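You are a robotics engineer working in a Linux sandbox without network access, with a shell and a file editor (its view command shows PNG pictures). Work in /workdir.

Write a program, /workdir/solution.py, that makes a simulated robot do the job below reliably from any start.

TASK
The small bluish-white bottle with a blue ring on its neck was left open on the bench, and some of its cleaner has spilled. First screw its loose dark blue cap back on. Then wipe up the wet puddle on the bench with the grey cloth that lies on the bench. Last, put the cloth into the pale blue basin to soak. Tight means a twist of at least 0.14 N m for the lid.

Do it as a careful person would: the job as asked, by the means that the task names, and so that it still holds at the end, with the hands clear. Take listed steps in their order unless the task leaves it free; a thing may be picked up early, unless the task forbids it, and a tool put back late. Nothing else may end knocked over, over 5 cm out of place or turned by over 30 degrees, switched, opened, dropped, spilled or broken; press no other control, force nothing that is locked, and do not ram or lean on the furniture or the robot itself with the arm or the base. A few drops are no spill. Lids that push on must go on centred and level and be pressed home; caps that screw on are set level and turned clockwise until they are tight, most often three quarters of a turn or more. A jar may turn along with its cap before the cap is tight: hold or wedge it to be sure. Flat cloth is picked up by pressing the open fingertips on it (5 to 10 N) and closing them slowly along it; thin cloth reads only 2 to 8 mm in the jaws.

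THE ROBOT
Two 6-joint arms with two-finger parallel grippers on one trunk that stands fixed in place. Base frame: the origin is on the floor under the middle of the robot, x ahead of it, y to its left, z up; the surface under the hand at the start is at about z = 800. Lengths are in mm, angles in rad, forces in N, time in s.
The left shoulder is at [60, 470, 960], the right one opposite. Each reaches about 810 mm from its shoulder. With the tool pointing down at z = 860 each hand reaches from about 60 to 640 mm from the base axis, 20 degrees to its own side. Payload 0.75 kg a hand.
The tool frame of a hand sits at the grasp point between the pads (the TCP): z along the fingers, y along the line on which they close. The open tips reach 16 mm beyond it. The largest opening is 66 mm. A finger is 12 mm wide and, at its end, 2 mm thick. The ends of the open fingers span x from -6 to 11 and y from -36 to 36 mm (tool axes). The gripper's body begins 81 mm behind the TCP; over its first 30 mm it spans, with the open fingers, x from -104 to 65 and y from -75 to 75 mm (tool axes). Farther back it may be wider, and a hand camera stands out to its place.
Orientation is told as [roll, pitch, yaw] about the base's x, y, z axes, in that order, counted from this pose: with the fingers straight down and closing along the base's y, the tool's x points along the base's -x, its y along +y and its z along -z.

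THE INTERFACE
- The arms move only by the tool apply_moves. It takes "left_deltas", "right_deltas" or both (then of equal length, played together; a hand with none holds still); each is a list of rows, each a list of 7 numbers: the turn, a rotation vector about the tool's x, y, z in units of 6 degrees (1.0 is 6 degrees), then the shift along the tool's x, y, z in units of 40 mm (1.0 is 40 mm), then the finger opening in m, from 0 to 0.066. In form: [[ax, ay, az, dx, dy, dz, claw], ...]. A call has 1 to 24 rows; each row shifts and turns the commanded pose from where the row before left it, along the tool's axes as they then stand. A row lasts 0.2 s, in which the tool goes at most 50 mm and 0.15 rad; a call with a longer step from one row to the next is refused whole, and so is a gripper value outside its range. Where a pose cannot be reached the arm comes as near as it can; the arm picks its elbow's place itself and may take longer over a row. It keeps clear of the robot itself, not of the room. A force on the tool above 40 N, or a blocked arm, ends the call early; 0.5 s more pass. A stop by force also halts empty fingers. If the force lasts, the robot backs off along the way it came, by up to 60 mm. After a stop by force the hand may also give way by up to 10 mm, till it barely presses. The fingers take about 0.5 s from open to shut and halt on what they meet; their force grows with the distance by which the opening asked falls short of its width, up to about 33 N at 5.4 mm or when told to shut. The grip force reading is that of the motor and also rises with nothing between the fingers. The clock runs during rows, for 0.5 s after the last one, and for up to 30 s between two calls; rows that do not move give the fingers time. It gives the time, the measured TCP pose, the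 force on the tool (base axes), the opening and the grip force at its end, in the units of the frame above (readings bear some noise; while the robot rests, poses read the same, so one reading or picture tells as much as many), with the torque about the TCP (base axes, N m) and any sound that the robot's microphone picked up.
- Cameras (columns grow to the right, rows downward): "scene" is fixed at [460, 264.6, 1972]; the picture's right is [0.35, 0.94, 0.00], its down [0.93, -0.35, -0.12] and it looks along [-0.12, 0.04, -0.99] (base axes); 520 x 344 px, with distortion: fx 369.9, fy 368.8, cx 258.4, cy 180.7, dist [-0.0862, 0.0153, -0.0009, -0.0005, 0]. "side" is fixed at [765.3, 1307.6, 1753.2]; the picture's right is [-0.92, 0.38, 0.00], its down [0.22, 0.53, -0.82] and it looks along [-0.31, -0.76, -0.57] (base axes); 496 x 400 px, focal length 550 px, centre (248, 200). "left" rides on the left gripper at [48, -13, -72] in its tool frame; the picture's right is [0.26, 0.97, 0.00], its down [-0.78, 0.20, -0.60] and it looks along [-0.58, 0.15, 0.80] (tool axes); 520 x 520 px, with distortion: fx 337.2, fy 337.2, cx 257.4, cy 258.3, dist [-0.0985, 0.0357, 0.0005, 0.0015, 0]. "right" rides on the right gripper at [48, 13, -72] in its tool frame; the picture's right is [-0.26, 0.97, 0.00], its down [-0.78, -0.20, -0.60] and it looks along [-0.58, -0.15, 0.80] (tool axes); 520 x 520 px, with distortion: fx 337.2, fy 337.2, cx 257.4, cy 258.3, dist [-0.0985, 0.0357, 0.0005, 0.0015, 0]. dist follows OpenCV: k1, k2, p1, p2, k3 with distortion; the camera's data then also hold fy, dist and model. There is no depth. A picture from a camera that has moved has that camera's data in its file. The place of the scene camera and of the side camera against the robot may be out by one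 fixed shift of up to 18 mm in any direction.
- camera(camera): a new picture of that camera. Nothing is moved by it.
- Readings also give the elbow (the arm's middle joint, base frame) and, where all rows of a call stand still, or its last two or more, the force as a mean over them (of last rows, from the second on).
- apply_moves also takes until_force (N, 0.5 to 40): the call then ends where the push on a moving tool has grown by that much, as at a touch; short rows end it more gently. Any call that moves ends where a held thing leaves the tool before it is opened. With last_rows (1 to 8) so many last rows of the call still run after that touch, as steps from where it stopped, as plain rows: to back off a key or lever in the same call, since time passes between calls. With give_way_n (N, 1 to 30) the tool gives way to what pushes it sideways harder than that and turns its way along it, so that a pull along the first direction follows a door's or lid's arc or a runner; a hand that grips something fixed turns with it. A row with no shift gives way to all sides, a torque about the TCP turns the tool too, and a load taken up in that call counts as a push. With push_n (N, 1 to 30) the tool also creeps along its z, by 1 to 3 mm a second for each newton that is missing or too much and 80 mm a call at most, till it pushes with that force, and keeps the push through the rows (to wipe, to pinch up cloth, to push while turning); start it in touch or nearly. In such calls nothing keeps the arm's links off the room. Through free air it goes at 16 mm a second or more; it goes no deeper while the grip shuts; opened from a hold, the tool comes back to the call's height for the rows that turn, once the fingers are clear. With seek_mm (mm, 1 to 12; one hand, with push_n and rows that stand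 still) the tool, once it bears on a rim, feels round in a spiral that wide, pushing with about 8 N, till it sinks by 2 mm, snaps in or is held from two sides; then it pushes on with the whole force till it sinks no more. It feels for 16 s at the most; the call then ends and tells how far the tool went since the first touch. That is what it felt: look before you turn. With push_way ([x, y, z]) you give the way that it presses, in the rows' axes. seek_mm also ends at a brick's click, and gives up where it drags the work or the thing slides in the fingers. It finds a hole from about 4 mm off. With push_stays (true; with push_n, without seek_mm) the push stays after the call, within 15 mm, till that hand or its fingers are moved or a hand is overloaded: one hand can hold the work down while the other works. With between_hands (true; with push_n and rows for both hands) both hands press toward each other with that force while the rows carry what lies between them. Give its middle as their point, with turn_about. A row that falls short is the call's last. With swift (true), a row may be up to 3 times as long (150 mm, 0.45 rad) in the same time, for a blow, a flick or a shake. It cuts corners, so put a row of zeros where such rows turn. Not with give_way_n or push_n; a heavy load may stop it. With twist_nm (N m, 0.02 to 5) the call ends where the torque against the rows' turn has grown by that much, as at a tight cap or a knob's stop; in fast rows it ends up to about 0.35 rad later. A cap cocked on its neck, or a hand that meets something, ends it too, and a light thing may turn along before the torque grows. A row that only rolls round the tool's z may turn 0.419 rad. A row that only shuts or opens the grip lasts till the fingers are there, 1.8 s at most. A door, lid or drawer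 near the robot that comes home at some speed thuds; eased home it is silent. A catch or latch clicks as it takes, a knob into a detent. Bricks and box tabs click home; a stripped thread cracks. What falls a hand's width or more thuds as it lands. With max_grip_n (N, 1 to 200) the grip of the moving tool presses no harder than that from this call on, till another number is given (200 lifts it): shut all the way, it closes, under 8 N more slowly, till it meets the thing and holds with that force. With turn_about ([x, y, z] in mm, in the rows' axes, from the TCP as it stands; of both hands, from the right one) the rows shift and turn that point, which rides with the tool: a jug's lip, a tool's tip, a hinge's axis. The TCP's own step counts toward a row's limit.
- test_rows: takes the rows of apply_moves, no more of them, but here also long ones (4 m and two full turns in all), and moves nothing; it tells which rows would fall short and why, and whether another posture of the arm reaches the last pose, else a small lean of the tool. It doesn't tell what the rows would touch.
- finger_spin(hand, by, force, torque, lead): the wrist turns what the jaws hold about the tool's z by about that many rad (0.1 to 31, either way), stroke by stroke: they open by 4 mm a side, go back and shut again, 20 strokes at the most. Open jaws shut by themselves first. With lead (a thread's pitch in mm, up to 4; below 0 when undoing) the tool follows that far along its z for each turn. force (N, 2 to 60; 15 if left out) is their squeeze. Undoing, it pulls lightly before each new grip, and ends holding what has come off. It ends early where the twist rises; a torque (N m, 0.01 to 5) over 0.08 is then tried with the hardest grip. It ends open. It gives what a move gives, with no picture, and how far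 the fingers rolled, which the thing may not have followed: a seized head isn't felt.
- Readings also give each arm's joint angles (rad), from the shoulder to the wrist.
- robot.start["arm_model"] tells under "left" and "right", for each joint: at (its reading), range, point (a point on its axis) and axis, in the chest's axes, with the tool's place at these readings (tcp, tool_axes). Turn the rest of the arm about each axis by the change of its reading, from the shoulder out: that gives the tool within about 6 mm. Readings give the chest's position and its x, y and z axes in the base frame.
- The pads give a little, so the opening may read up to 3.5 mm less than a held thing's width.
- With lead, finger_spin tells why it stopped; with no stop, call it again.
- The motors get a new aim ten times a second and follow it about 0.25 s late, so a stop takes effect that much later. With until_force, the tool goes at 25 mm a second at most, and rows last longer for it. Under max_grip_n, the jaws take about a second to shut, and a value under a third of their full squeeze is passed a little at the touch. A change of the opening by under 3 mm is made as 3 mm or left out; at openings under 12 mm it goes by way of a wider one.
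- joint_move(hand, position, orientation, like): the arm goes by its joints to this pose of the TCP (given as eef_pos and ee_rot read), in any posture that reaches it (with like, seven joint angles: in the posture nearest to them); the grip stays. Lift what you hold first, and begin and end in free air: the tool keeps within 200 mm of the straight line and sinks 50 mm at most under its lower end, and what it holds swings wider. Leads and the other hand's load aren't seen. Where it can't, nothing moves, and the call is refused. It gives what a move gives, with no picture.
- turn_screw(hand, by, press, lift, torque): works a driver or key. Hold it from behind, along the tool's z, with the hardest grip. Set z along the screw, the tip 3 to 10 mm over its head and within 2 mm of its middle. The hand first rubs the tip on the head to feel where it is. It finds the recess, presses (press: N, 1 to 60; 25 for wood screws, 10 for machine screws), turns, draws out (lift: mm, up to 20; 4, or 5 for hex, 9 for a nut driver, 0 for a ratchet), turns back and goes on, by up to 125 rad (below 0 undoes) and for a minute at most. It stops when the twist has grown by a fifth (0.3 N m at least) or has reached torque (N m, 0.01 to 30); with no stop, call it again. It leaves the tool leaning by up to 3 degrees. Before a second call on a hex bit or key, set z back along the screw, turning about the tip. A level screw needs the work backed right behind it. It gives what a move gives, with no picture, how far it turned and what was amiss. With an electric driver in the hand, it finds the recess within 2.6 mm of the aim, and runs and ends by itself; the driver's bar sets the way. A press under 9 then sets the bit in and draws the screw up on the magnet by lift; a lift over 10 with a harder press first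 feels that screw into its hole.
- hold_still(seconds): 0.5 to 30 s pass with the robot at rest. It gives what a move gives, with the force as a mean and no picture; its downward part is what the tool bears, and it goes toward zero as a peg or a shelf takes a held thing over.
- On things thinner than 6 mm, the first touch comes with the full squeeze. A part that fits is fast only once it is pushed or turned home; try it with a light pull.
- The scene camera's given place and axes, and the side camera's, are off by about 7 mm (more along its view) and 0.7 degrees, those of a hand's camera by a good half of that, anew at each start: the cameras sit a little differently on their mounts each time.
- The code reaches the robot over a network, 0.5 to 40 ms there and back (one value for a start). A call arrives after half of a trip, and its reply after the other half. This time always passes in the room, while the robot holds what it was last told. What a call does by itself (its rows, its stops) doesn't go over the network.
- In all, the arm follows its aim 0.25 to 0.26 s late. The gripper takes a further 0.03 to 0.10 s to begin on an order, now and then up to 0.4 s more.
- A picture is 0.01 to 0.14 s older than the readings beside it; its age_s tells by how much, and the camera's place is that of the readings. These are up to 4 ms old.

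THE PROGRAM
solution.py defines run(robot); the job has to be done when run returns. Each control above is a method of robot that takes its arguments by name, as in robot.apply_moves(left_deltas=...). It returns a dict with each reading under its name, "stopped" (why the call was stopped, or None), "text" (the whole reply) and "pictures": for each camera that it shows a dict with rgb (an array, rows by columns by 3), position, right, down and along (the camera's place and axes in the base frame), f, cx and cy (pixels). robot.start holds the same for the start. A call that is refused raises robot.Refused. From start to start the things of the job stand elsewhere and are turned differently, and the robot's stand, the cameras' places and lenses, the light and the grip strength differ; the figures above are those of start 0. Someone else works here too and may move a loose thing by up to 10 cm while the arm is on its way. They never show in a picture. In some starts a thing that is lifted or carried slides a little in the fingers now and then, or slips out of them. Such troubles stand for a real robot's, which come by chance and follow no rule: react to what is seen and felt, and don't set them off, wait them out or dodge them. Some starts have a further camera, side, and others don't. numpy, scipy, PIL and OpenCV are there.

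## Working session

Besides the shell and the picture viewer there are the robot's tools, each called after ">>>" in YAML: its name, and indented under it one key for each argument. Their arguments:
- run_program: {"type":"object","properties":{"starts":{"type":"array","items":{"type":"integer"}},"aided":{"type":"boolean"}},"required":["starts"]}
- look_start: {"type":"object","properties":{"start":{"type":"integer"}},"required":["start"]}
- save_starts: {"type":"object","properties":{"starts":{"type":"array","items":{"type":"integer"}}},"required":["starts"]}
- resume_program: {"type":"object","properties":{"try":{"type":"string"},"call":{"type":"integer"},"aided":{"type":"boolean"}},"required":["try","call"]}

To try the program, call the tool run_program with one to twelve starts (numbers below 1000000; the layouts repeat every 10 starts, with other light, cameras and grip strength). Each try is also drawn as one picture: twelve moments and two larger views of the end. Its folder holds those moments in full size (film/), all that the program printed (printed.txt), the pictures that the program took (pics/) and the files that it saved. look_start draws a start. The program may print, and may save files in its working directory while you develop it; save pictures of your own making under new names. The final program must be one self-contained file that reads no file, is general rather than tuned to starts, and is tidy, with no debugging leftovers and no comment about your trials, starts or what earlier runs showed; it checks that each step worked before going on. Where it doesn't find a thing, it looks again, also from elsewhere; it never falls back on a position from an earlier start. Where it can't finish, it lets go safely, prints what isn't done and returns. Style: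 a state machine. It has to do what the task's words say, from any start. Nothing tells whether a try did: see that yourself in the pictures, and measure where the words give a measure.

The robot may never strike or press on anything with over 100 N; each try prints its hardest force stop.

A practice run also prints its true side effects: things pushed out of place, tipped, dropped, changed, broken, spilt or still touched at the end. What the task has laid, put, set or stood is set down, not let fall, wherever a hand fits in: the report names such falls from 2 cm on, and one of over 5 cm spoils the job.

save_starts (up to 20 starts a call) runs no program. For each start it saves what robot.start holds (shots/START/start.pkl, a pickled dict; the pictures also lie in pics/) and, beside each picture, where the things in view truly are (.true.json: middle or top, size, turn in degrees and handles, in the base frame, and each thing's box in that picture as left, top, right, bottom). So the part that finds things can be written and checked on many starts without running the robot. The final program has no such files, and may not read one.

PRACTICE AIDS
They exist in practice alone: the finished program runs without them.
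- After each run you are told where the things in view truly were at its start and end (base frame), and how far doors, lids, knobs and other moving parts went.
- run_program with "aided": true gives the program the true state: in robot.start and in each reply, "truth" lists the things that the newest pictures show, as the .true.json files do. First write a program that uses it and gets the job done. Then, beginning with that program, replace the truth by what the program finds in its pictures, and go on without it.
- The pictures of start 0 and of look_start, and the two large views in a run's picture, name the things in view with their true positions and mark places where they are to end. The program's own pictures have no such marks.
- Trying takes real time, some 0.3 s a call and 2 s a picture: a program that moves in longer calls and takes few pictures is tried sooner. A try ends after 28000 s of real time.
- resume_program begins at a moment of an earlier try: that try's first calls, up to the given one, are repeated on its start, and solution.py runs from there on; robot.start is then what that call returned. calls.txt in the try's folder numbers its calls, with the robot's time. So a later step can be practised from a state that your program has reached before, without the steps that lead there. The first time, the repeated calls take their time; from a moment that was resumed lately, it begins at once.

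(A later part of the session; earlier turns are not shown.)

```bash
cd /workdir; cat src/d_job.py
```

```text
# ---------------------------------------------------------------- the job

TRAVEL = BENCH + 245  # the height of the TCP at which the fingers clear the bottle
NECK_SPAN = 505.0  # from the left shoulder: so far the left hand can stand upright over the neck
LEANS = (0, 0.2, 0.4, 0.58, 0.75, -0.2, -0.4, -0.62)  # with these the hand's body stays off the bench
WIPING_ROOM = 125.0  # from the bottle to the puddle's middle
TWIST = 0.25  # N m beyond the wrist's own friction, well over what counts as tight


class Places:
    """Where the things are. The scene camera's error is learnt from the left hand's close looks."""

    def __init__(self):
        self.sightings, self.errors = {}, []

    def __getitem__(self, name):
        place, viewpoint = self.sightings[name]
        return place + self.correction(viewpoint)

    def correction(self, viewpoint):
        return np.median(self.errors, 0) if viewpoint == "scene" and self.errors else np.zeros(3)

    def note(self, name, place, viewpoint=None):
        self.sightings[name] = place, viewpoint

    def shift(self, name, way):
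        place, viewpoint = self.sightings[name]
        self.note(name, place + way, viewpoint)

    def confirm(self, name, place):
        seen, viewpoint = self.sightings[name]
        if viewpoint == "scene" and distances(place, seen) < 45:
            self.errors.append(level(place - seen))
        self.note(name, place)

    def rings(self):
        """The bottle and the basin's wall as stacks of upright rings."""
        stacks = dict(bottle=[(-30, 30, 0, 130), (-22, 22, 130, 142), (-15, 15, 142, 190)],
                      basin=[(100, 145, 0, 55), (125, 168, 55, 95), (148, BASIN_RADIUS, 95, BASIN_HEIGHT)])
        return [(*self[name][:2], inner, outer, BENCH + bottom, BENCH + top)
                for name, stack in stacks.items() for inner, outer, bottom, top in stack]


class Job:
    """The state machine. Each state is a method that returns the next state, or raises Trouble."""

    def __init__(self, robot):
        self.rig = Rig(robot)
        self.left, self.right = self.rig.left, self.rig.right
        self.places = Places()
        self.viewpoints = [camera for camera in ("scene", "side") if camera in robot.start["pictures"]]
        self.viewpoints += [(self.right, 0.95), (self.left, -0.7), (self.left, -0.1), (self.right, 0.5)]
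        self.seated = self.capped = self.wiped = self.soaked = False
        self.home = None  # the right hand's place when it took the bottle, for as long as that is not back
        self.cap_in_hand = None  # in the left tool's axes
        self.turned = 0.0  # how far the cap has been screwed on
        self.turnovers = self.missed_pinches = self.wipes = 0
        self.doubted_cloth = None  # where the cloth was thought to lie when a hand did not see it there

    def run(self):
        state, troubles = self.prepare, Counter()
        while state:
            try:
                state = state()
            except Trouble as trouble:
                print(f"{state.__name__}: {trouble}")
                troubles[state] += 1
                state = self.recover if troubles[state] <= 5 and troubles.total() <= 16 else None
        self.let_go()
        left_over = [step for step, done in (("screwing the cap on", self.capped), ("wiping up the puddle", self.wiped),
                                             ("putting the cloth in the basin", self.soaked)) if not done]
        print("Not done: " + ", ".join(left_over) + "." if left_over else "The job is done.")

    # ------------------------------------------------------------ looking and keeping clear

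    def overviews(self):
        """The bench as the fixed cameras show it, and then as each free hand's camera does from high up."""
        for viewpoint in self.viewpoints:
            if isinstance(viewpoint, str):
                yield viewpoint, Overview(View(self.rig.call("camera", camera=viewpoint)["pictures"][viewpoint]))
                continue
            hand, yaw = viewpoint
            if not hand.holds:
                hand.travel(at_height(hand.shoulder + 340 * heading(yaw), BENCH + 380), leaning_axes(yaw, 0.25))
                view = hand.look()
                self.park(hand)
                yield viewpoint, Overview(view)

    def sight(self, viewpoint, overview):
        """The places of the solid things in an overview, which is left with the bare bench."""
        basin = overview.basin()
        if basin is not None:
            overview.hide(np.vstack([Round(basin, UP).rims(200, BASIN_HEIGHT), Round(basin, UP).rims(135, 0)]))
        if self.right.holds == "bottle":
            bottle = self.places["bottle"] - self.places.correction(viewpoint)
        else:
            bottle = overview.bottle(self.seated)
        if bottle is not None:
            overview.hide(Round(bottle, UP).rims(BODY_RADIUS + 5, 0, 135))
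            overview.hide(Round(bottle, UP).rims(CAP_RADIUS + 4, 135, 190))
        cloth = overview.cloth()
        if cloth is None and basin is not None and self.capped:
            cloth = overview.cloth_in(basin)
        places = dict(basin=basin, cap=overview.cap(), cloth=cloth, bottle=None if self.right.holds else bottle)
        return {name: place for name, place in places.items() if place is not None}

    def search(self, *wanted):
        """Looks from one viewpoint after another for the wanted things and notes all it sees; gives the missing."""
        seen, clearest = set(), 0
        for viewpoint, overview in self.overviews():
            for name, place in self.sight(viewpoint, overview).items():
                if name not in seen:
                    self.places.note(name, place, viewpoint)
                    seen.add(name)
            if "puddle" in wanted and "puddle" not in seen:
                puddle, clearness = overview.puddle()
                if clearness > clearest:
                    self.places.note("puddle", puddle, viewpoint)
                    self.places.note("still wet", puddle, viewpoint)
                    clearest = clearness
                if clearness >= 0.6:
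                    seen.add("puddle")
            if seen >= set(wanted):
                break
        return set(wanted) - seen - ({"puddle"} if clearest else set())

    def find(self, *wanted):
        missing = self.search(*wanted)
        if missing:
            raise Trouble("cannot find the " + ", the ".join(sorted(missing)))

    def keep_track(self, viewpoint, overview):
        """Follows the bottle and the basin in an overview, in case someone has moved them."""
        for name, place in self.sight(viewpoint, overview).items():
            if name in ("bottle", "basin"):
                moved = distances(place + self.places.correction(viewpoint), self.places[name])
                if (20 if viewpoint == "scene" else 50) < moved < 140:
                    self.places.note(name, place, viewpoint)

    def room(self, hand, tcp, axes, opening=OPEN, shifts=(0, 0, 0)):
        """How near a hand comes to anything on its way down to a pose, or to each of several shifted ones."""
        other = self.right if hand is self.left else self.left
        balls = np.vstack([hand.balls(tcp - back * axes[:, 2], axes, opening) for back in (0, 30, 60, 100)])
        return clearance(shifted(balls, shifts), self.places.rings(), other.balls(other.tcp, other.axes, other.opening))

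    def free_spot(self, near, span, gap):
        """The nearest spot within the left hand's span that leaves a gap to the bottle and the basin."""
        spots = GRID[36:160:4, ::4].reshape(-1, 3)
        lack = [distances(spots, self.left.shoulder) - span, 330 - distances(spots, self.left.shoulder),
                gap + BODY_RADIUS - distances(spots, self.places["bottle"]),
                gap + BASIN_RADIUS - distances(spots, self.places["basin"])]
        if not self.capped:
            lack.append(80 - distances(spots, self.places["puddle"].mean(0)))
        return spots[np.argmin(distances(spots, near) + 10 * np.maximum(lack, 0).sum(0))]

    def rise(self, hand):
        """Backs out along the fingers and goes up to where the hand clears everything."""
        if hand.tcp[2] < TRAVEL - 100:
            hand.travel(hand.tcp - 90 * hand.axes[:, 2], pace=20)
        if hand.tcp[2] < TRAVEL - 10:
            hand.travel(at_height(hand.tcp, TRAVEL), pace=25)

    def park(self, hand):
        """Rises, draws in and swings to a place beside the work."""
        self.rise(hand)
        if hand.tcp[2] < TRAVEL + 50:
            inward = -hand.outward(hand.tcp) * np.clip(hand.span(hand.tcp) - 400, 0, 80)
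            hand.travel(at_height(hand.tcp + inward, TRAVEL + 65))
        place = at_height(hand.shoulder + [190, 0, 0], BENCH + 350)
        if length(hand.tcp - place) > 30:
            hand.change_posture(place, FINGERS_DOWN, [0, -0.3, 0, 1.5, 0, 1.9, 0])

    def lay_down(self, hand):
        """Sets the cap or the cloth down on a free spot."""
        if hand.opening > 1.5:
            self.rise(hand)
            if hand.holds == "cap":
                spot = self.free_spot(hand.tcp, 430, 115) + 22 * UP
                axes = self.cap_pose(spot, lambda axes: self.unrest(spot, axes @ self.cap_in_hand.axis))
            else:
                spot = self.free_spot(hand.tcp, 600, 115) + 50 * UP
                axes = hand.tipped(spot, hand.facing(spot))
            self.carry(hand, at_height(spot - 60 * axes[:, 2], TRAVEL), axes)
            hand.move(spot + 15 * UP, hand.tipped(spot + 15 * UP, axes), pace=20, near_z=12)
            hand.press(3, [hand.row()] * 10)
        hand.grip(OPEN)
        hand.holds = None

    def carry(self, hand, tcp, axes):
        """Carries a thing to a pose; the hanging cloth goes round the bottle if that is in the way."""
        bottle, way = self.places["bottle"], level(tcp - hand.tcp)
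        share = level(bottle - hand.tcp) @ way / max(way @ way, 1)
        beside = level(hand.tcp + share * way - bottle)
        if hand.holds == "cloth" and 0 < share < 1 and length(beside) < 125:
            bend = at_height(bottle + 135 * unit(beside), tcp[2])
            hand.travel(bend, hand.facing(bend), pace=30)
        hand.travel(tcp, axes, pace=30)
        self.check_hold(hand)

    def check_hold(self, hand):
        if hand.opening < 2:
            raise Trouble(f"the {hand.holds} is not in the fingers")

    def let_go(self, keep_bottle=False):
        """Sets down what the hands hold, and parks them."""
        for hand in (self.left,) if keep_bottle else (self.left, self.right):
            try:
                if hand.holds == "bottle":
                    self.set_bottle_back()
                elif hand.holds:
                    self.lay_down(hand)
            except Trouble as trouble:
                print(f"setting down the {hand.holds}: {trouble}")
            try:
                if hand.claw < OPEN:
                    hand.grip(OPEN, rows=4)
                hand.holds = None
                self.park(hand)
            except Trouble as trouble:
                print(f"parking the {hand.name} hand: {trouble}")

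    # ------------------------------------------------------------ states: getting ready

    def prepare(self):
        for hand in (self.left, self.right):
            self.park(hand)
            for yaw in (0, 0.5, 0.9, 0.25):
                if yaw:
                    place = at_height(hand.shoulder + 320 * heading(-hand.side * yaw), BENCH + 310)
                    hand.travel(place, hand.facing(place))
                if hand.calibrate():
                    break
            else:
                raise Trouble(f"the {hand.name} camera does not show the fingers")
            self.park(hand)
        return self.survey

    def survey(self):
        """Looks the bench over and takes up the job where it stands."""
        if self.right.holds:
            if self.capped:
                return self.release_bottle
            return self.regrip_cap if self.seated or self.search("cap") else self.pick_cap
        if not self.capped:
            self.find("bottle", "basin", *([] if "puddle" in self.places.sightings else ["puddle"]))
            return self.hold_bottle
        self.find("bottle", "basin", "cloth")
        if self.wipes and not self.wiped:
            self.look_at_puddle()
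        self.soaked = not self.must_wipe() and distances(self.places["cloth"], self.places["basin"]).max() < 140
        if self.soaked:
            return None if self.home is None else self.hold_bottle
        return self.hold_bottle if self.crowds_puddle(self.places["bottle"]) else self.pick_cloth

    def recover(self):
        """Empties and parks the hands, all but a sound hold on the bottle, and begins again with a look."""
        self.let_go(keep_bottle=self.right.holds == "bottle" and self.right.opening > 45 and not self.capped)
        return self.prepare if self.left.mount is None or self.right.mount is None else self.survey

    # ------------------------------------------------------------ states: the bottle

    def hold_bottle(self):
        """The right hand takes the bottle round its body, from the side."""
        hand = self.right
        bottle = Round(self.places["bottle"] - FOOT * UP, UP)

        def pose(back):
            axes = tool_axes(hand.outward(bottle.origin) - 0.17 * UP, -UP)
            return bottle.at(-65) - min(back, hand.span(bottle.origin) - 290) * axes[:, 2], axes

        tcp, axes = pose(150)
        hand.change_posture(at_height(tcp, TRAVEL), axes, [bearing(hand.outward(tcp)), -0.3, 0, 2.6, 0, -1, 0])
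        for back, within in ((160, 140), (110, 30), (60, 15)):
            hand.move(*pose(back), near=3, near_z=12)
            view = hand.look()
            if self.seated:
                cap = self.see_cap(Round(bottle.at(CAP_SEAT), UP), within + 5, view)
                view.cover(cap.rims(CAP_RADIUS, -CAP_HEIGHT / 2, CAP_HEIGHT / 2))
                bottle = Round(cap.at(-CAP_SEAT), UP)
            found = find_bottle(view, bottle, within)
            if found is None:
                raise Trouble("the bottle is not where it was seen")
            bottle = hand.plumb(found)
        hand.move(*pose(30), near=1.5, near_z=12)
        hand.move(*pose(0), near=1.5, near_z=12, pace=12)
        hand.grip(0, force=15, rows=6)
        if not 48 < hand.opening < 63:
            raise Trouble("the right hand missed the bottle")
        hand.holds = "bottle"
        if self.home is None:
            self.home = hand.tcp
        if distances(bottle.origin, self.places["bottle"]) > 40:
            self.places.note("bottle", at_height(bottle.origin, BENCH))
        return self.survey

    def slide_bottle(self, place):
        hand, start = self.right, self.right.tcp
        goal = start + level(place - self.places["bottle"])
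        for _ in range(4):
            if distances(goal, hand.tcp) < 4 or hand.step(at_height(goal, hand.tcp[2]), pace=8):
                break
        self.places.shift("bottle", level(hand.tcp - start))
< truncated lines 303-387 >
...ight(bottle.origin, BENCH))
        return bottle

    def grip_cap(self, cap, axes):
        """Comes in on the cap, with looks on the way, and shuts the fingers on it; None if it is the other way round."""
        hand = self.left

        def before(distance):
            return cap.origin + 8 * UP - distance * axes[:, 2]

        for distance in (102, 37):
            if before(distance)[2] < hand.tcp[2] + 20:
                hand.move(before(distance), hand.tipped(before(distance), axes), near=3, near_z=10)
                view = hand.look()
                found = self.see_cap(cap, 30, view)
                if is_reversed(view, found):
                    return None
                cap = Round(found.origin, cap.axis)
        hand.claw = 50
        hand.move(before(17), axes, near=1.2, near_z=6, pace=10)
        hand.move(before(0), axes, near=1.2, near_z=2, pace=10)
        hand.grip(0, force=20, rows=6)
        if not 22 < hand.opening < 31:
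            raise Trouble("the left hand missed the cap")
        self.cap_in_hand = Round(-8 * UP @ axes, cap.axis @ axes)
        return cap

    def lift_cap(self):
        """Lifts the cap. One that is not upright in the fingers is set down better, to be taken again."""
        hand = self.left
        hand.holds = "cap"
        self.rise(hand)
        self.check_hold(hand)
        if angle_between(self.cap_in_hand.axis, -UP) < 0.1:
            return self.seat_cap
        self.turnovers += 1
        if self.turnovers > 8:
            raise Trouble("the cap does not stand upright")
        self.lay_down(hand)
        self.park(hand)
        return self.survey

    def pick_cap(self):
        hand, place = self.left, self.places["cap"]
        towards = wrapped(bearing(self.places["bottle"] - place) - bearing(hand.outward(place)))
        hand.travel(at_height(place, TRAVEL + 30), hand.facing(place, np.clip(towards, -2.5, 2.5)))
        self.see_bottle(hand.look(), 100)
        cap = find_loose_cap(hand.look(), self.places["cap"], 140)
        if cap is None:
            raise Trouble("the cap is not where it was seen")
        cap = Round(at_height(cap.origin, place[2]), cap.axis)
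        bottle = self.places["bottle"]
        if distances(bottle, cap.origin) < 105:
            self.places.confirm("cap", cap.origin)
            self.slide_bottle(self.spot_for_bottle(lambda spot: distances(spot, cap.origin) > 120, bottle))
        likelier = -cap.axis if cap.axis @ hand.outward(place) > 0 else cap.axis
        for cap.axis in (likelier, -likelier):
            axes = self.cap_grip(cap)
            hand.travel(at_height(cap.origin - 100 * axes[:, 2], TRAVEL), axes)
            gripped = self.grip_cap(cap, axes)
            if gripped:
                self.places.confirm("cap", gripped.origin)
                return self.lift_cap
            self.rise(hand)
        raise Trouble("cannot tell the cap's ends apart")

    def see_held_cap(self, view):
        """Measures where the cap sits in the fingers, and leaves it out of the view."""
        hand = self.left
        self.check_hold(hand)
        cap = self.see_cap(Round(hand.tcp + hand.axes @ self.cap_in_hand.origin, -hand.axes[:, 2]), 20, view)
        view.cover(cap.rims(CAP_RADIUS, -CAP_HEIGHT / 2, CAP_HEIGHT / 2))
        self.cap_in_hand = Round((cap.origin - hand.tcp) @ hand.axes, cap.axis @ hand.axes)
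        x, _, z = self.cap_in_hand.origin
        if abs(x) > 5 or z > 19 or angle_between(self.cap_in_hand.axis, -UP) > 0.14:
            raise Trouble("the cap has slid in the fingers")

    def seat_cap(self):
        """Lines the cap up with the neck by sight while it sinks; where it meets the rim, it rises and tries again."""
        hand = self.left
        self.bring_neck_in_reach()
        axes = hand.facing(self.places["bottle"], 2.3)
        hand.travel(at_height(self.places["bottle"], TRAVEL + 5) - 15 * axes[:, 0], axes, pace=30)
        bottle, bias, drift = None, np.zeros(3), np.zeros(3)  # the camera's error; how far the hand strays in a push

        def offset():
            return hand.tcp + hand.axes @ self.cap_in_hand.at(-CAP_HEIGHT / 2) - bottle.at(MOUTH) - bias

        for _ in range(45):
            view = hand.look()
            self.see_held_cap(view)
            found = bottle and best_fit(view, bottle, bottle_curves, (1,), 0.03)
            bottle = hand.plumb(found) if found and found.support["all"] > 0.6 else self.see_bottle(view, 60)
            aside, gap = level(offset()) + drift, offset()[2]
            if gap < 11 and length(aside) < 0.8:
                hand.step(hand.tcp - max(gap + 6, 3) * UP, pace=3)
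                for _ in range(2):
                    hand.press(5, [hand.row()] * 8)
                    if offset()[2] < -15:
                        hand.holds, self.seated = None, True
                        return self.tighten
                drift = np.clip(drift + 0.5 * level(offset()), -1.2, 1.2)
                sight_line = bottle.at(MOUTH) - view.eye
                bias = bias + sight_line * np.clip(offset()[2], -3, 3) / sight_line[2]
                hand.move(hand.tcp + 22 * UP, pace=10, near=5)
            elif gap < 3.5:
                hand.move(hand.tcp + (22 - gap) * UP, pace=10, near=5)
            else:
                hand.step(hand.tcp - aside - max(0.45 * (gap - 10), 1.5) * UP, axes if gap > 25 else None, pace=6)
        raise Trouble("the cap does not go onto the neck")

    def regrip_cap(self):
        """Takes hold again of a cap that is on the neck; one that was not set there is lifted and set anew."""
        hand = self.left
        self.bring_neck_in_reach()
        cap = Round(self.places["bottle"] + (CAP_SEAT - FOOT) * UP, UP)
        axes = hand.facing(cap.origin, 2.3)
        hand.travel(at_height(cap.origin, TRAVEL + 10), axes)
        cap = find_cap(hand.look(), cap, 60)
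        if cap is None or not self.grip_cap(Round(cap.origin, UP), axes):
            self.seated, self.turned = False, 0.0
            raise Trouble("cannot find the cap")
        return self.tighten if self.seated else self.lift_cap

    def twist(self):
        return -float(self.left.read("ft_torque") @ self.left.axes[:, 2])

    def tighten(self):
        """Turns the cap clockwise, stroke by stroke, till it takes the full twist."""
        hand = self.left
        self.right.grip(0, force=28)
        hand.grip(0)
        friction, resists = None, 0
        while friction is None or self.twist() < friction + TWIST:
            if self.turned > 5 * np.pi:
                raise Trouble("the cap does not get tight")
            roll = hand.joints[6]
            rows = int((roll - hand.limits[6, 0] - 0.1) / 0.1)
            if rows < 1:
                hand.grip(45)
                hand.play([hand.row(rotation=(0, 0, -0.4))] * 7)
                hand.grip(0, rows=5)
                continue
            if resists:
                hand.play([hand.row(rotation=(0, 0, 0.035))])
                resists -= 1
            elif hand.play([hand.row(rotation=(0, 0, 0.1))] * min(rows, 24 if friction else 8), push_n=4, twist_nm=0.16):
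                resists = 16
            self.turned += max(roll - hand.joints[6], 0.01)
            friction = friction or np.clip(self.twist(), 0.04, 0.2)
            if self.twist() > friction + 0.1:
                resists = max(resists, 2)
        if self.turned < 2:
            hand.play([hand.row(rotation=(0, 0, -0.1))] * int(10 * self.turned + 3))
            hand.holds, self.seated, self.turned = "cap", False, 0.0
            raise Trouble("the cap has gone on askew")
        cap = Round(hand.tcp + 7 * hand.axes[:, 2], UP)
        hand.grip(50)
        hand.travel(hand.tcp + 45 * UP, pace=15)
        self.see_cap(cap, 15)
        self.capped, hand.claw = True, OPEN
        self.park(hand)
        return self.release_bottle

    # ------------------------------------------------------------ states: the cloth

    def cloth_grip(self, hand):
        """A pose, near the cloth's middle, at which a hand can pinch it, and how far that is from the middle."""
        cloth = self.places["cloth"]
        middle = at_height(cloth.mean(0), BENCH + 22)
        shifts = np.array(sorted(cloth - cloth.mean(0), key=length)[::len(cloth) // 80 + 1])
        spare = 12 * self.missed_pinches * (hand is self.left)
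        best, least = (None, None, np.inf), np.inf
        for cost, swerve, lean in sorted((70 * lean ** 2 + 15 * abs(swerve), swerve, lean)
                                         for swerve in 0.35 * np.arange(-8, 9) for lean in 0.07 * np.arange(-6, 13)):
            if cost > least:
                break
            axes = leaning_axes(bearing(hand.outward(middle)) + swerve, lean)
            for shift in shifts[self.room(hand, middle, axes, OPEN, shifts) > 20]:
                tcp = middle + shift
                if cost + length(shift) < least and hand.reaches(tcp, axes, spare) and hand.gets_to(tcp, axes):
                    best, least = (tcp, axes, length(shift)), cost + length(shift)
        return best

    def pinch_cloth(self, hand, tcp, axes):
        """Presses the open fingertips on the cloth, closes them slowly and lifts it."""
        hover, middle = tcp - 130 * axes[:, 2], self.places["cloth"].mean(0)
        hand.travel(at_height(hover - 40 * hand.outward(hover), TRAVEL + 20), axes)
        hand.travel(at_height(hover, max(hover[2], TRAVEL - 60)), axes)
        hand.move(hover, hand.tipped(hover, axes), near_z=12)
        looked_again = self.doubted_cloth is not None and distances(middle, self.doubted_cloth) < 15
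        if not looked_again and not Overview(hand.look()).cloth_at(tcp):
            self.doubted_cloth = middle
            raise Trouble("the cloth is not where it was seen")
        self.missed_pinches += 1
        hand.move(tcp - 30 * axes[:, 2], axes, pace=15, near=5, near_z=12)
        hand.step(tcp + 12 * UP, axes, pace=8)
        hand.press(7, [hand.row()] * 10)
        rows = []
        for hand.claw in np.r_[np.linspace(60, 0, 11), 0, 0, 0]:
            rows.append(hand.row())
        if hand.press(7, rows, max_grip_n=200):
            hand.grip(0)
        hand.holds = "cloth"
        self.rise(hand)
        self.check_hold(hand)
        self.missed_pinches = 0

    def pick_cloth(self):
        tcp, axes, off_middle = self.cloth_grip(self.left)
        if off_middle > 60:
            return self.fetch_cloth
        self.pinch_cloth(self.left, tcp, axes)
        return self.wipe if self.must_wipe() else self.soak

    def fetch_cloth(self):
        """The right hand brings a far cloth to where the left one can take it."""
        tcp, axes, _ = self.cloth_grip(self.right)
        if tcp is None:
            raise Trouble("the cloth is out of reach")
        self.pinch_cloth(self.right, tcp, axes)
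        self.lay_down(self.right)
        self.park(self.right)
        return self.survey

    def must_wipe(self):
        return not self.wiped and self.wipes < 5

    def wiping_way(self):
        """Axes and points for a stroke across the puddle, a round along its edge and a stroke back, clear of things."""
        hand, puddle = self.left, self.places["still wet"]
        middle = at_height(puddle.mean(0), BENCH + 33)
        radius = np.clip(np.percentile(distances(puddle, middle), 80), 20, 60)
        spots = middle + np.mgrid[-100:101:5, -100:101:5, 0:1].reshape(3, -1).T
        outward = hand.outward(middle)
        edge = middle + radius * np.array([heading(bearing(outward) + angle) for angle in np.linspace(np.pi, 4 * np.pi, 37)])
        wanted = np.vstack([np.linspace(middle + 1.4 * radius * outward, edge[0], 10), edge,
                            np.linspace(edge[-1], middle - 1.4 * radius * outward, 10)])
        options = []
        for roll in np.arange(-2.4, 2.5, 0.15):
            axes = hand.tipped(wanted[0] + 30 * UP, hand.facing(middle, roll))
            balls = shifted(hand.balls(middle, axes, 15), spots - middle)
            free = spots[(clearance(balls, self.places.rings()) > 12) & (distances(spots, self.places["bottle"]) > 110)
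                         & (distances(spots, self.places["basin"]) > BASIN_RADIUS)]
            if len(free):
                gaps = distances(wanted[:, None], free)
                options.append((gaps.min(1).mean() + abs(roll), axes, free[gaps.argmin(1)]))
        if not options:
            raise Trouble("there is no room to wipe")
        return min(options, key=lambda option: option[0])[1:]

    def wipe(self):
        hand = self.left
        self.keep_track(*next(self.overviews()))
        if self.crowds_puddle(self.places["bottle"], -15):
            raise Trouble("the bottle stands too near the puddle")
        axes, way = self.wiping_way()
        self.carry(hand, at_height(way[0], max(hand.tcp[2], TRAVEL) - 20), axes)
        hand.move(way[0] + 30 * UP, axes, pace=20, near_z=12)
        hand.press(6, [hand.row()] * 14)
        self.check_hold(hand)
        way = way + level(hand.tcp - way[0]) * np.linspace(1, 0, len(way))[:, None] ** 8
        way = np.vstack([np.linspace(a, b, int(length(b - a) / 10) + 1, endpoint=False) for a, b in zip(way, way[1:])])
        stopped = hand.press(6, hand.rows([(point, hand.axes) for point in way]))
        if stopped:
            raise Trouble(f"the wiping was stopped: {stopped}")
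        self.rise(hand)
        self.check_hold(hand)
        self.wipes += 1
        return self.inspect

    def over_basin(self):
        hand, tcp = self.left, self.places["basin"] + 370 * UP
        if length(hand.tcp - tcp) > 30:
            hand.travel(at_height(hand.tcp, tcp[2] - 30), pace=30)
            self.carry(hand, tcp, hand.facing(tcp))

    def look_at_puddle(self):
        """Looks for what is left of the puddle, from the first viewpoint that shows its place."""
        for viewpoint, overview in self.overviews():
            self.keep_track(viewpoint, overview)
            place = cells(self.places["puddle"] - self.places.correction(viewpoint))
            if overview.wetness()[1][grow(place, 8)].mean() > 0.8:
                left_over, _ = overview.puddle(100, grow(place, 22))
                self.wiped = left_over is None
                if not self.wiped:
                    self.places.note("still wet", left_over, viewpoint)
                return

    def inspect(self):
        self.over_basin()
        self.look_at_puddle()
        return self.wipe if self.must_wipe() else self.soak

    def soak(self):
        """Lowers the cloth to the bottom of the basin and lets go."""
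        hand = self.left
        self.over_basin()
        basin = self.places["basin"]
        hand.travel(basin + 220 * UP, hand.facing(basin), pace=25)
        hand.move(basin + 62 * UP, hand.tipped(basin + 62 * UP, hand.facing(basin)), pace=15, near_z=10)
        hand.grip(OPEN, rows=5)
        hand.holds = None
        self.park(hand)
        return self.survey


def run(robot):
    Job(robot).run()
```

```bash
cd /workdir; sed -n 296,392p src/d_job.py
```

```text
    def slide_bottle(self, place):
        hand, start = self.right, self.right.tcp
        goal = start + level(place - self.places["bottle"])
        for _ in range(4):
            if distances(goal, hand.tcp) < 4 or hand.step(at_height(goal, hand.tcp[2]), pace=8):
                break
        self.places.shift("bottle", level(hand.tcp - start))

    def spot_for_bottle(self, suits, near):
        """The spot nearest to a place that suits, and to which the bottle can slide without meeting anything."""
        bottle, spots = self.places["bottle"], GRID[24:120:2, 80:280:2].reshape(-1, 3)
        avoid = [(self.places["basin"], BASIN_RADIUS + 50), (self.places["puddle"].mean(0), 80)]
        avoid += [] if self.left.holds or self.seated else [(self.places["cap"], 60)]
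        for spot in spots[np.argsort(distances(spots, near))]:
            way = np.linspace(bottle, spot, 12)
            if 420 < self.right.span(spot) < 720 and suits(spot) and all(
                    distances(way, place).min() > min(gap, distances(bottle, place) - 1) for place, gap in avoid):
                return spot
        raise Trouble("there is no free spot for the bottle")

    def bring_neck_in_reach(self):
        bottle = self.places["bottle"]
        if self.left.span(bottle) > NECK_SPAN + 5:
            self.slide_bottle(self.spot_for_bottle(lambda spot: self.left.span(spot) < NECK_SPAN, bottle))

    def crowds_puddle(self, place, spare=0):
        return self.must_wipe() and distances(place, self.places["puddle"].mean(0)) < WIPING_ROOM + spare

    def set_bottle_back(self):
        """Lets go of the bottle where it was taken, or beside that while the cloth needs the room."""
        hand = self.right
        home = self.places["bottle"] + level(self.home - hand.tcp)
        away = level(home - self.places["puddle"].mean(0))
        place = home + unit(away) * np.clip(165 - length(away), 0, 25) * self.must_wipe()
        place[0] = max(place[0], min(home[0], 265))
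        if self.capped and self.crowds_puddle(place, 10):
            place = self.spot_for_bottle(lambda spot: not self.crowds_puddle(spot, 30), home)
        if hand.opening > 45:
            self.slide_bottle(place)
            if distances(hand.tcp, self.home) < 33:
                self.home = None
        hand.grip(OPEN, rows=4)
        hand.holds = None

    def release_bottle(self):
        self.set_bottle_back()
        self.park(self.right)
        return self.survey

    # ------------------------------------------------------------ states: the cap

    def cap_pose(self, tcp, fault, yaws=None):
        """Of the axes with which the left hand has room at a point, those with the least `fault(axes)`."""
        hand, options = self.left, []
        outward = bearing(hand.outward(tcp))
        for yaw in outward + np.arange(-2.7, 2.8, 0.2) if yaws is None else yaws:
            for lean in LEANS:
                axes = leaning_axes(yaw, lean)
                room = self.room(hand, tcp, axes, 50)
                if room > 12:
                    options.append((300 * fault(axes) - min(room, 35) + 2 * abs(wrapped(yaw - outward) - 0.5), axes))
        for _, axes in sorted(options, key=lambda option: option[0]):
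            if hand.gets_to(tcp, axes):
                return axes
        raise Trouble("the left hand has no room for the cap")

    def cap_grip(self, cap):
        """Axes that hold the cap across, from as near over its closed end as can be."""
        yaws = None if abs(cap.axis[2]) > 0.5 else (bearing(cap.axis), bearing(-cap.axis))
        return self.cap_pose(cap.origin + 8 * UP, lambda axes: angle_between(cap.axis, -axes[:, 2]), yaws)

    def unrest(self, tcp, axis):
        """How ill a cap with this axis is set down: best standing, else lying ready for a good grip."""
        tilt = angle_between(axis, UP)
        if abs(tilt - np.pi / 2) > 0.3:
            return tilt if tilt < 0.45 else 3 + min(tilt, np.pi - tilt)
        lying = Round(tcp - 8 * UP, level(axis))
        return abs(tilt - np.pi / 2) + angle_between(lying.axis, -self.cap_grip(lying)[:, 2])

    def see_cap(self, cap, within, view=None):
        found = find_cap(view or self.left.look(), cap, within)
        if found is None:
            raise Trouble("the cap is not where it was seen")
        return found

    def see_bottle(self, view, within):
        """Finds the bottle in a picture of the left hand, which learns its sag from it."""
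        found = find_bottle(view, Round(self.places["bottle"] - FOOT * UP, UP), within)
        if found is None:
            raise Trouble("the bottle does not show")
        bottle = self.left.plumb(found)
        self.places.confirm("bottle", at_height(bottle.origin, BENCH))
        return bottle

    def grip_cap(self, cap, axes):
        """Comes in on the cap, with looks on the way, and shuts the fingers on it; None if it is the other way round."""
        hand = self.left
```

```bash
cd /workdir; cat src/a_geom.py src/c_arm.py
```

```text
"""Cap the bottle, wipe up the puddle with the cloth, and put the cloth in the basin.

The right hand steadies the bottle; the left hand works the cap and the cloth.
The fixed cameras give rough places. Every grip is aimed with the hand's own
camera, which sees things relative to the fingers, so errors in the arm's
readings cancel. Lengths are in mm, angles in rad.
"""
from collections import Counter

import cv2
import numpy as np
from scipy import ndimage
from scipy.spatial.transform import Rotation

UP = np.array([0.0, 0.0, 1.0])
FINGERS_DOWN = np.diag([-1.0, 1.0, -1.0])
OPEN = 66.0
BENCH = 800.0
HAND_LENGTH, LINK_LENGTH = 200.0, 303.0  # wrist to TCP; upper arm and forearm
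REACH = 592.0  # shoulder to wrist, with the elbow still a little bent

# Shapes as (radius, height) profiles: the cap's from its middle, the bottle's from its blue ring.
CAP_RADIUS, CAP_HEIGHT = 14.0, 28.0
CAP = ((0, -13.9), (13.9, -13.9), (13.9, 13), (13.1, 13.9), (0, 13.9))
FOOT, MOUTH, BODY_RADIUS, MOUTH_RADIUS, RING_RADIUS = -153.1, 28.7, 30.0, 9.7, 12.5
BODY = ((0, FOOT), (27.8, FOOT), (30, -147.7), (30, -34.7), (28.6, -27.9), (14.5, -5))
NECK = ((11, 5), (11, MOUTH), (0, MOUTH))
CAP_SEAT = 21.0  # the height of the cap's middle when it is on the neck
BASIN_RADIUS, BASIN_HEIGHT = 185.0, 131.0


class Trouble(Exception):
    """A step did not work out."""


# ---------------------------------------------------------------- geometry

def unit(v):
    v = np.asarray(v, float)
    return v / max(np.linalg.norm(v), 1e-9)


def length(v):
    return float(np.linalg.norm(v))


def turn(vector):
    return cv2.Rodrigues(np.asarray(vector, float))[0]


def turn_vector(matrix):
    return Rotation.from_matrix(matrix).as_rotvec()


def angle_between(a, b):
    return float(np.arccos(np.clip(unit(a) @ unit(b), -1, 1)))


def swing(a, b):
    """The least rotation that takes direction a to direction b."""
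    return turn(unit(np.cross(a, b)) * angle_between(a, b))


def orthonormal(matrix):
    u, _, v = np.linalg.svd(np.asarray(matrix, float))
    return u @ v


def heading(angle):
    return np.array([np.cos(angle), np.sin(angle), 0.0])


def bearing(v):
    return float(np.arctan2(v[1], v[0]))


def wrapped(angle):
    return (angle + np.pi) % (2 * np.pi) - np.pi


def level(v):
    return np.array([v[0], v[1], 0.0])


def at_height(point, z):
    return np.array([point[0], point[1], z], float)


def distances(points, place):
    """How far each point lies from a place, seen from above."""
    return np.linalg.norm((points - place)[..., :2], axis=-1)


def tool_axes(along, camera_side):
    """Tool axes with the fingers pointing `along` and the hand camera towards `camera_side`."""
    z = unit(along)
    y = unit(np.cross(z, camera_side))
    return np.column_stack([np.cross(y, z), y, z])


def leaning_axes(yaw, lean):
    """Tool axes that lean from straight down towards `yaw`, with the fingers closing on a level line."""
    return tool_axes(heading(yaw) * np.sin(lean) - UP * np.cos(lean), -heading(yaw) * np.cos(lean) - UP * np.sin(lean))


# ---------------------------------------------------------------- arms

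def clearance(balls, rings, other_balls=()):
    """The least gap from balls (x, y, z, radius) to upright rings (x, y, inner, outer, bottom, top) and other balls."""
    gaps = [np.full(balls.shape[:-1], 1000.0)]
    for x, y, inner, outer, bottom, top in rings:
        radius = np.hypot(balls[..., 0] - x, balls[..., 1] - y)
        beside = np.maximum(inner - radius, radius - outer)
        over = np.maximum(bottom - balls[..., 2], balls[..., 2] - top)
        gaps.append(np.hypot(np.maximum(beside, 0), np.maximum(over, 0))
                    + np.minimum(np.maximum(beside, over), 0) - balls[..., 3])
    gaps += [np.linalg.norm(balls[..., :3] - other[:3], axis=-1) - other[3] - balls[..., 3] for other in other_balls]
    return np.min(gaps, axis=(0, -1))


def shifted(balls, shifts):
    """One copy of the balls for each shift."""
    return balls + np.insert(shifts, 3, 0, axis=-1)[..., None, :]


class Arm:
    """One arm: its kinematics, its moves and its camera."""

    def __init__(self, rig, name):
        self.rig, self.name = rig, name
        start = rig.robot.start
        model = start["arm_model"][name]
        chest = np.array(start["chest position"], float)
        self.zero, self.limits = np.array(model["at"]), np.array(model["range"])
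        self.pivots, self.joint_axes = np.array(model["point"]) + chest, np.array(model["axis"])
        self.zero_tcp, self.zero_axes = np.array(model["tcp"]) + chest, orthonormal(model["tool_axes"]).T
        self.shoulder = self.pivots[1]
        self.side = 1 if name == "left" else -1
        self.claw = OPEN
        self.mount = None
        self.holds = None
        self.sag = np.eye(3)  # turns the tool's axes as they are read into the true ones

    def read(self, what):
        return np.array(self.rig.reading[f"{self.name}_{what}"], float)

    @property
    def tcp(self):
        return self.read("eef_pos")

    @property
    def axes(self):
        return self.sag @ Rotation.from_euler("xyz", self.read("ee_rot")).as_matrix() @ FINGERS_DOWN

    @property
    def joints(self):
        return self.read("joint angles")

    @property
    def opening(self):
        return float(self.read("opening"))

    def outward(self, point):
        """The level direction from the shoulder to a point."""
        return unit(level(point - self.shoulder))

    def span(self, point):
        return length(level(point - self.shoulder))

    def elbow(self, wrist):
        chord = wrist - self.shoulder
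        rise = np.sqrt(max(LINK_LENGTH ** 2 - chord @ chord / 4, 0))
        return wrist - chord / 2 + rise * tool_axes(chord, UP)[:, 0]

    def reaches(self, tcp, axes, spare=0):
        """Whether the arm is long enough for a pose, and its wrist bends far enough."""
        along = self.sag.T @ axes[:, 2]
        wrist = tcp - HAND_LENGTH * along
        return (length(wrist - self.shoulder) <= REACH - spare
                and angle_between(wrist - self.elbow(wrist), along) < self.limits[5, 1] - 0.05)

    def facing(self, point, roll=0.0):
        """Axes with the fingers down and the camera looking outwards over a point, or rolled from there."""
        return leaning_axes(bearing(self.outward(point)) + roll, 0)

    def tipped(self, tcp, axes):
        """These axes, tipped outwards as far as it takes to reach a point."""
        hinge = np.cross(self.outward(tcp), UP)
        for _ in range(32):
            if self.reaches(tcp, axes, 8):
                break
            axes = turn(0.04 * hinge) @ axes
        return axes

    def balls(self, tcp, axes, opening):
        """Balls (x, y, z, radius) that enclose the hand and the forearm at a pose."""
        balls = [(3, side * (opening / 2 + radius - 3), z, radius)
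                 for side in (-1, 1) for z, radius in ((8, 8), (-15, 13), (-45, 17), (-70, 20))]
        balls += [(0, y, -96, 22) for y in (-56, -28, 0, 28, 56)]
        balls += [(48, -13 * self.side, -72, 18), (-45, 0, -120, 22), (-85, 0, -118, 30), (0, 0, -145, 38)]
        balls = np.array(balls, float)
        balls[:, :3] = tcp + balls[:, :3] @ axes.T
        wrist = tcp - HAND_LENGTH * axes[:, 2]
        return np.vstack([balls, np.column_stack([np.linspace(wrist, self.elbow(wrist), 7), np.full(7, 36)])])

    def forward(self, joints):
        """The TCP, the tool's axes, the joints' places and the joints' axes at these angles."""
        rotation, shift, pivots, axes = np.eye(3), np.zeros(3), [], []
        for pivot, axis, angle in zip(self.pivots, self.joint_axes, joints - self.zero):
            pivots.append(rotation @ pivot + shift)
            axes.append(rotation @ axis)
            rotation = rotation @ turn(axis * angle)
            shift = pivots[-1] - rotation @ pivot
        return rotation @ self.zero_tcp + shift, rotation @ self.zero_axes, np.array(pivots), np.array(axes)

    def solve(self, tcp, axes, joints):
        """The joint angles that come nearest to a pose, beginning from `joints`."""
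        joints, axes = np.array(joints, float), self.sag.T @ axes
        for _ in range(40):
            now, now_axes, pivots, joint_axes = self.forward(joints)
            error = np.r_[tcp - now, 200 * cv2.Rodrigues(axes @ now_axes.T)[0].ravel()]
            if length(error) < 0.2:
                break
            jacobian = np.hstack([np.cross(joint_axes, now - pivots), 200 * joint_axes]).T
            step = jacobian.T @ np.linalg.solve(jacobian @ jacobian.T + 25 * np.eye(6), error)
            joints = np.clip(joints + step * min(1, 0.4 / np.abs(step).max()),
                             self.limits[:, 0] + 0.03, self.limits[:, 1] - 0.03)
        return joints

    def path(self, tcp, axes, pace):
        """Poses on a straight way to the goal; the wrist rolls whichever way its range allows."""
        start, start_axes = self.tcp, self.axes
        lean = turn_vector(swing(start_axes[:, 2], axes[:, 2]))
        roll = turn_vector(start_axes.T @ turn(-lean) @ axes)[2]
        for roll in (roll, roll - 2 * np.pi * np.sign(roll)):
            count = int(max(length(tcp - start) / pace, np.hypot(length(lean), roll) / min(0.14, pace / 150))) + 1
            poses = [(start + (tcp - start) * t, turn(lean * t) @ start_axes @ turn(UP * roll * t))
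                     for t in np.linspace(0, 1, count + 1)]
            if abs(roll) < 0.5 or abs(self.follow(poses)[-1, 6]) < self.limits[6, 1] - 0.04:
                break
        return poses

    def follow(self, poses):
        """The joint angles along a path."""
        joints = [self.joints]
        for pose in poses[1:]:
            joints.append(self.solve(*pose, joints[-1]))
        return np.array(joints)

    def gets_to(self, tcp, axes):
        """Whether a pose is in reach on a way that keeps the wrist bent and within its range."""
        if not self.reaches(tcp, axes):
            return False
        wrist = self.follow(self.path(tcp, axes, 40))[:, 4:]
        return wrist[:, 1].min() > 0.3 and (np.abs(wrist[-1]) < self.limits[4:, 1] - 0.15).all()

    def row(self, shift=(0, 0, 0), rotation=(0, 0, 0)):
        return [float(v) for v in (*np.divide(rotation, np.radians(6)), *np.divide(shift, 40), self.claw / 1000)]

    def rows(self, poses):
        return [self.row(a_axes.T @ self.sag @ (b - a), turn_vector(a_axes.T @ b_axes))
                for (a, a_axes), (b, b_axes) in zip(poses, poses[1:])]

    def play(self, rows, **options):
        """Plays rows; returns why they were stopped, or None."""
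        for i in range(0, len(rows), 24):
            stopped = self.rig.call("apply_moves", **{f"{self.name}_deltas": rows[i:i + 24]}, **options)["stopped"]
            if stopped:
                return stopped
        return None

    def step(self, tcp, axes=None, pace=30, **options):
        """One straight move, counted from the measured pose."""
        axes = self.axes if axes is None else axes
        return self.play(self.rows(self.path(np.asarray(tcp, float), axes, pace)), **options)

    def move(self, tcp, axes=None, pace=30, near=8.0, near_z=None, tries=4):
        """Goes to a pose through free air, and makes up for what the joints' friction holds back."""
        axes = self.axes if axes is None else axes
        for _ in range(tries):
            stopped = self.step(tcp, axes, pace)
            if stopped:
                raise Trouble(f"the {self.name} arm was stopped: {stopped}")
            error = tcp - self.tcp
            if length(level(error)) < near and abs(error[2]) < (near_z or near):
                return
        if length(error) > 25:
            raise Trouble(f"the {self.name} hand does not reach its goal")

    def travel(self, tcp, axes=None, pace=40):
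        """A rough move, with the hand tipped outwards where it would not reach otherwise."""
        self.move(tcp, self.tipped(tcp, self.axes if axes is None else axes), pace, near=25)

    def press(self, force, rows, **options):
        """Plays rows while the tool pushes straight down."""
        return self.play(rows, push_n=force, push_way=(-UP @ self.sag.T @ self.axes).tolist(), **options)

    def change_posture(self, tcp, axes, like):
        self.sag = np.eye(3)
        joints = self.solve(tcp, axes, like)
        self.rig.call("joint_move", hand=self.name, position=tcp.tolist(), like=joints.tolist(),
                      orientation=Rotation.from_matrix(axes @ FINGERS_DOWN).as_euler("xyz").tolist())

    def grip(self, opening, force=200, rows=3):
        self.claw = opening
        self.play([self.row()] * rows, max_grip_n=force)

    def picture(self):
        return self.rig.call("camera", camera=self.name)["pictures"][self.name]

    def calibrate(self):
        """Finds how the camera sits on the hand from a picture of the open fingers."""
        view = View(self.picture())
        view.eye, view.axes = self.axes.T @ (view.eye - self.tcp), view.axes @ self.axes
        if fit_mount(view, min(self.opening, OPEN)):
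            self.mount = view.eye, view.axes
        return self.mount is not None

    def look(self):
        """A new picture, placed by the arm's readings and the calibrated mount."""
        view = View(self.picture())
        view.eye, view.axes = self.tcp + self.axes @ self.mount[0], self.mount[1] @ self.axes.T
        return view

    def plumb(self, thing):
        """Puts the seeming lean of an upright thing down to the arm's sag, and gives the thing without it."""
        righting = swing(thing.axis, UP)
        self.sag = righting @ self.sag
        return Round(self.tcp + righting @ (thing.origin - self.tcp), UP)


class Rig:
    """The robot and its newest readings."""

    def __init__(self, robot):
        self.robot, self.reading = robot, dict(robot.start)
        self.left, self.right = Arm(self, "left"), Arm(self, "right")

    def call(self, control, **arguments):
        try:
            reply = getattr(self.robot, control)(**arguments)
        except self.robot.Refused as refusal:
            raise Trouble(f"{control} was refused: {refusal}") from refusal
        self.reading.update(reply)
        return reply
```

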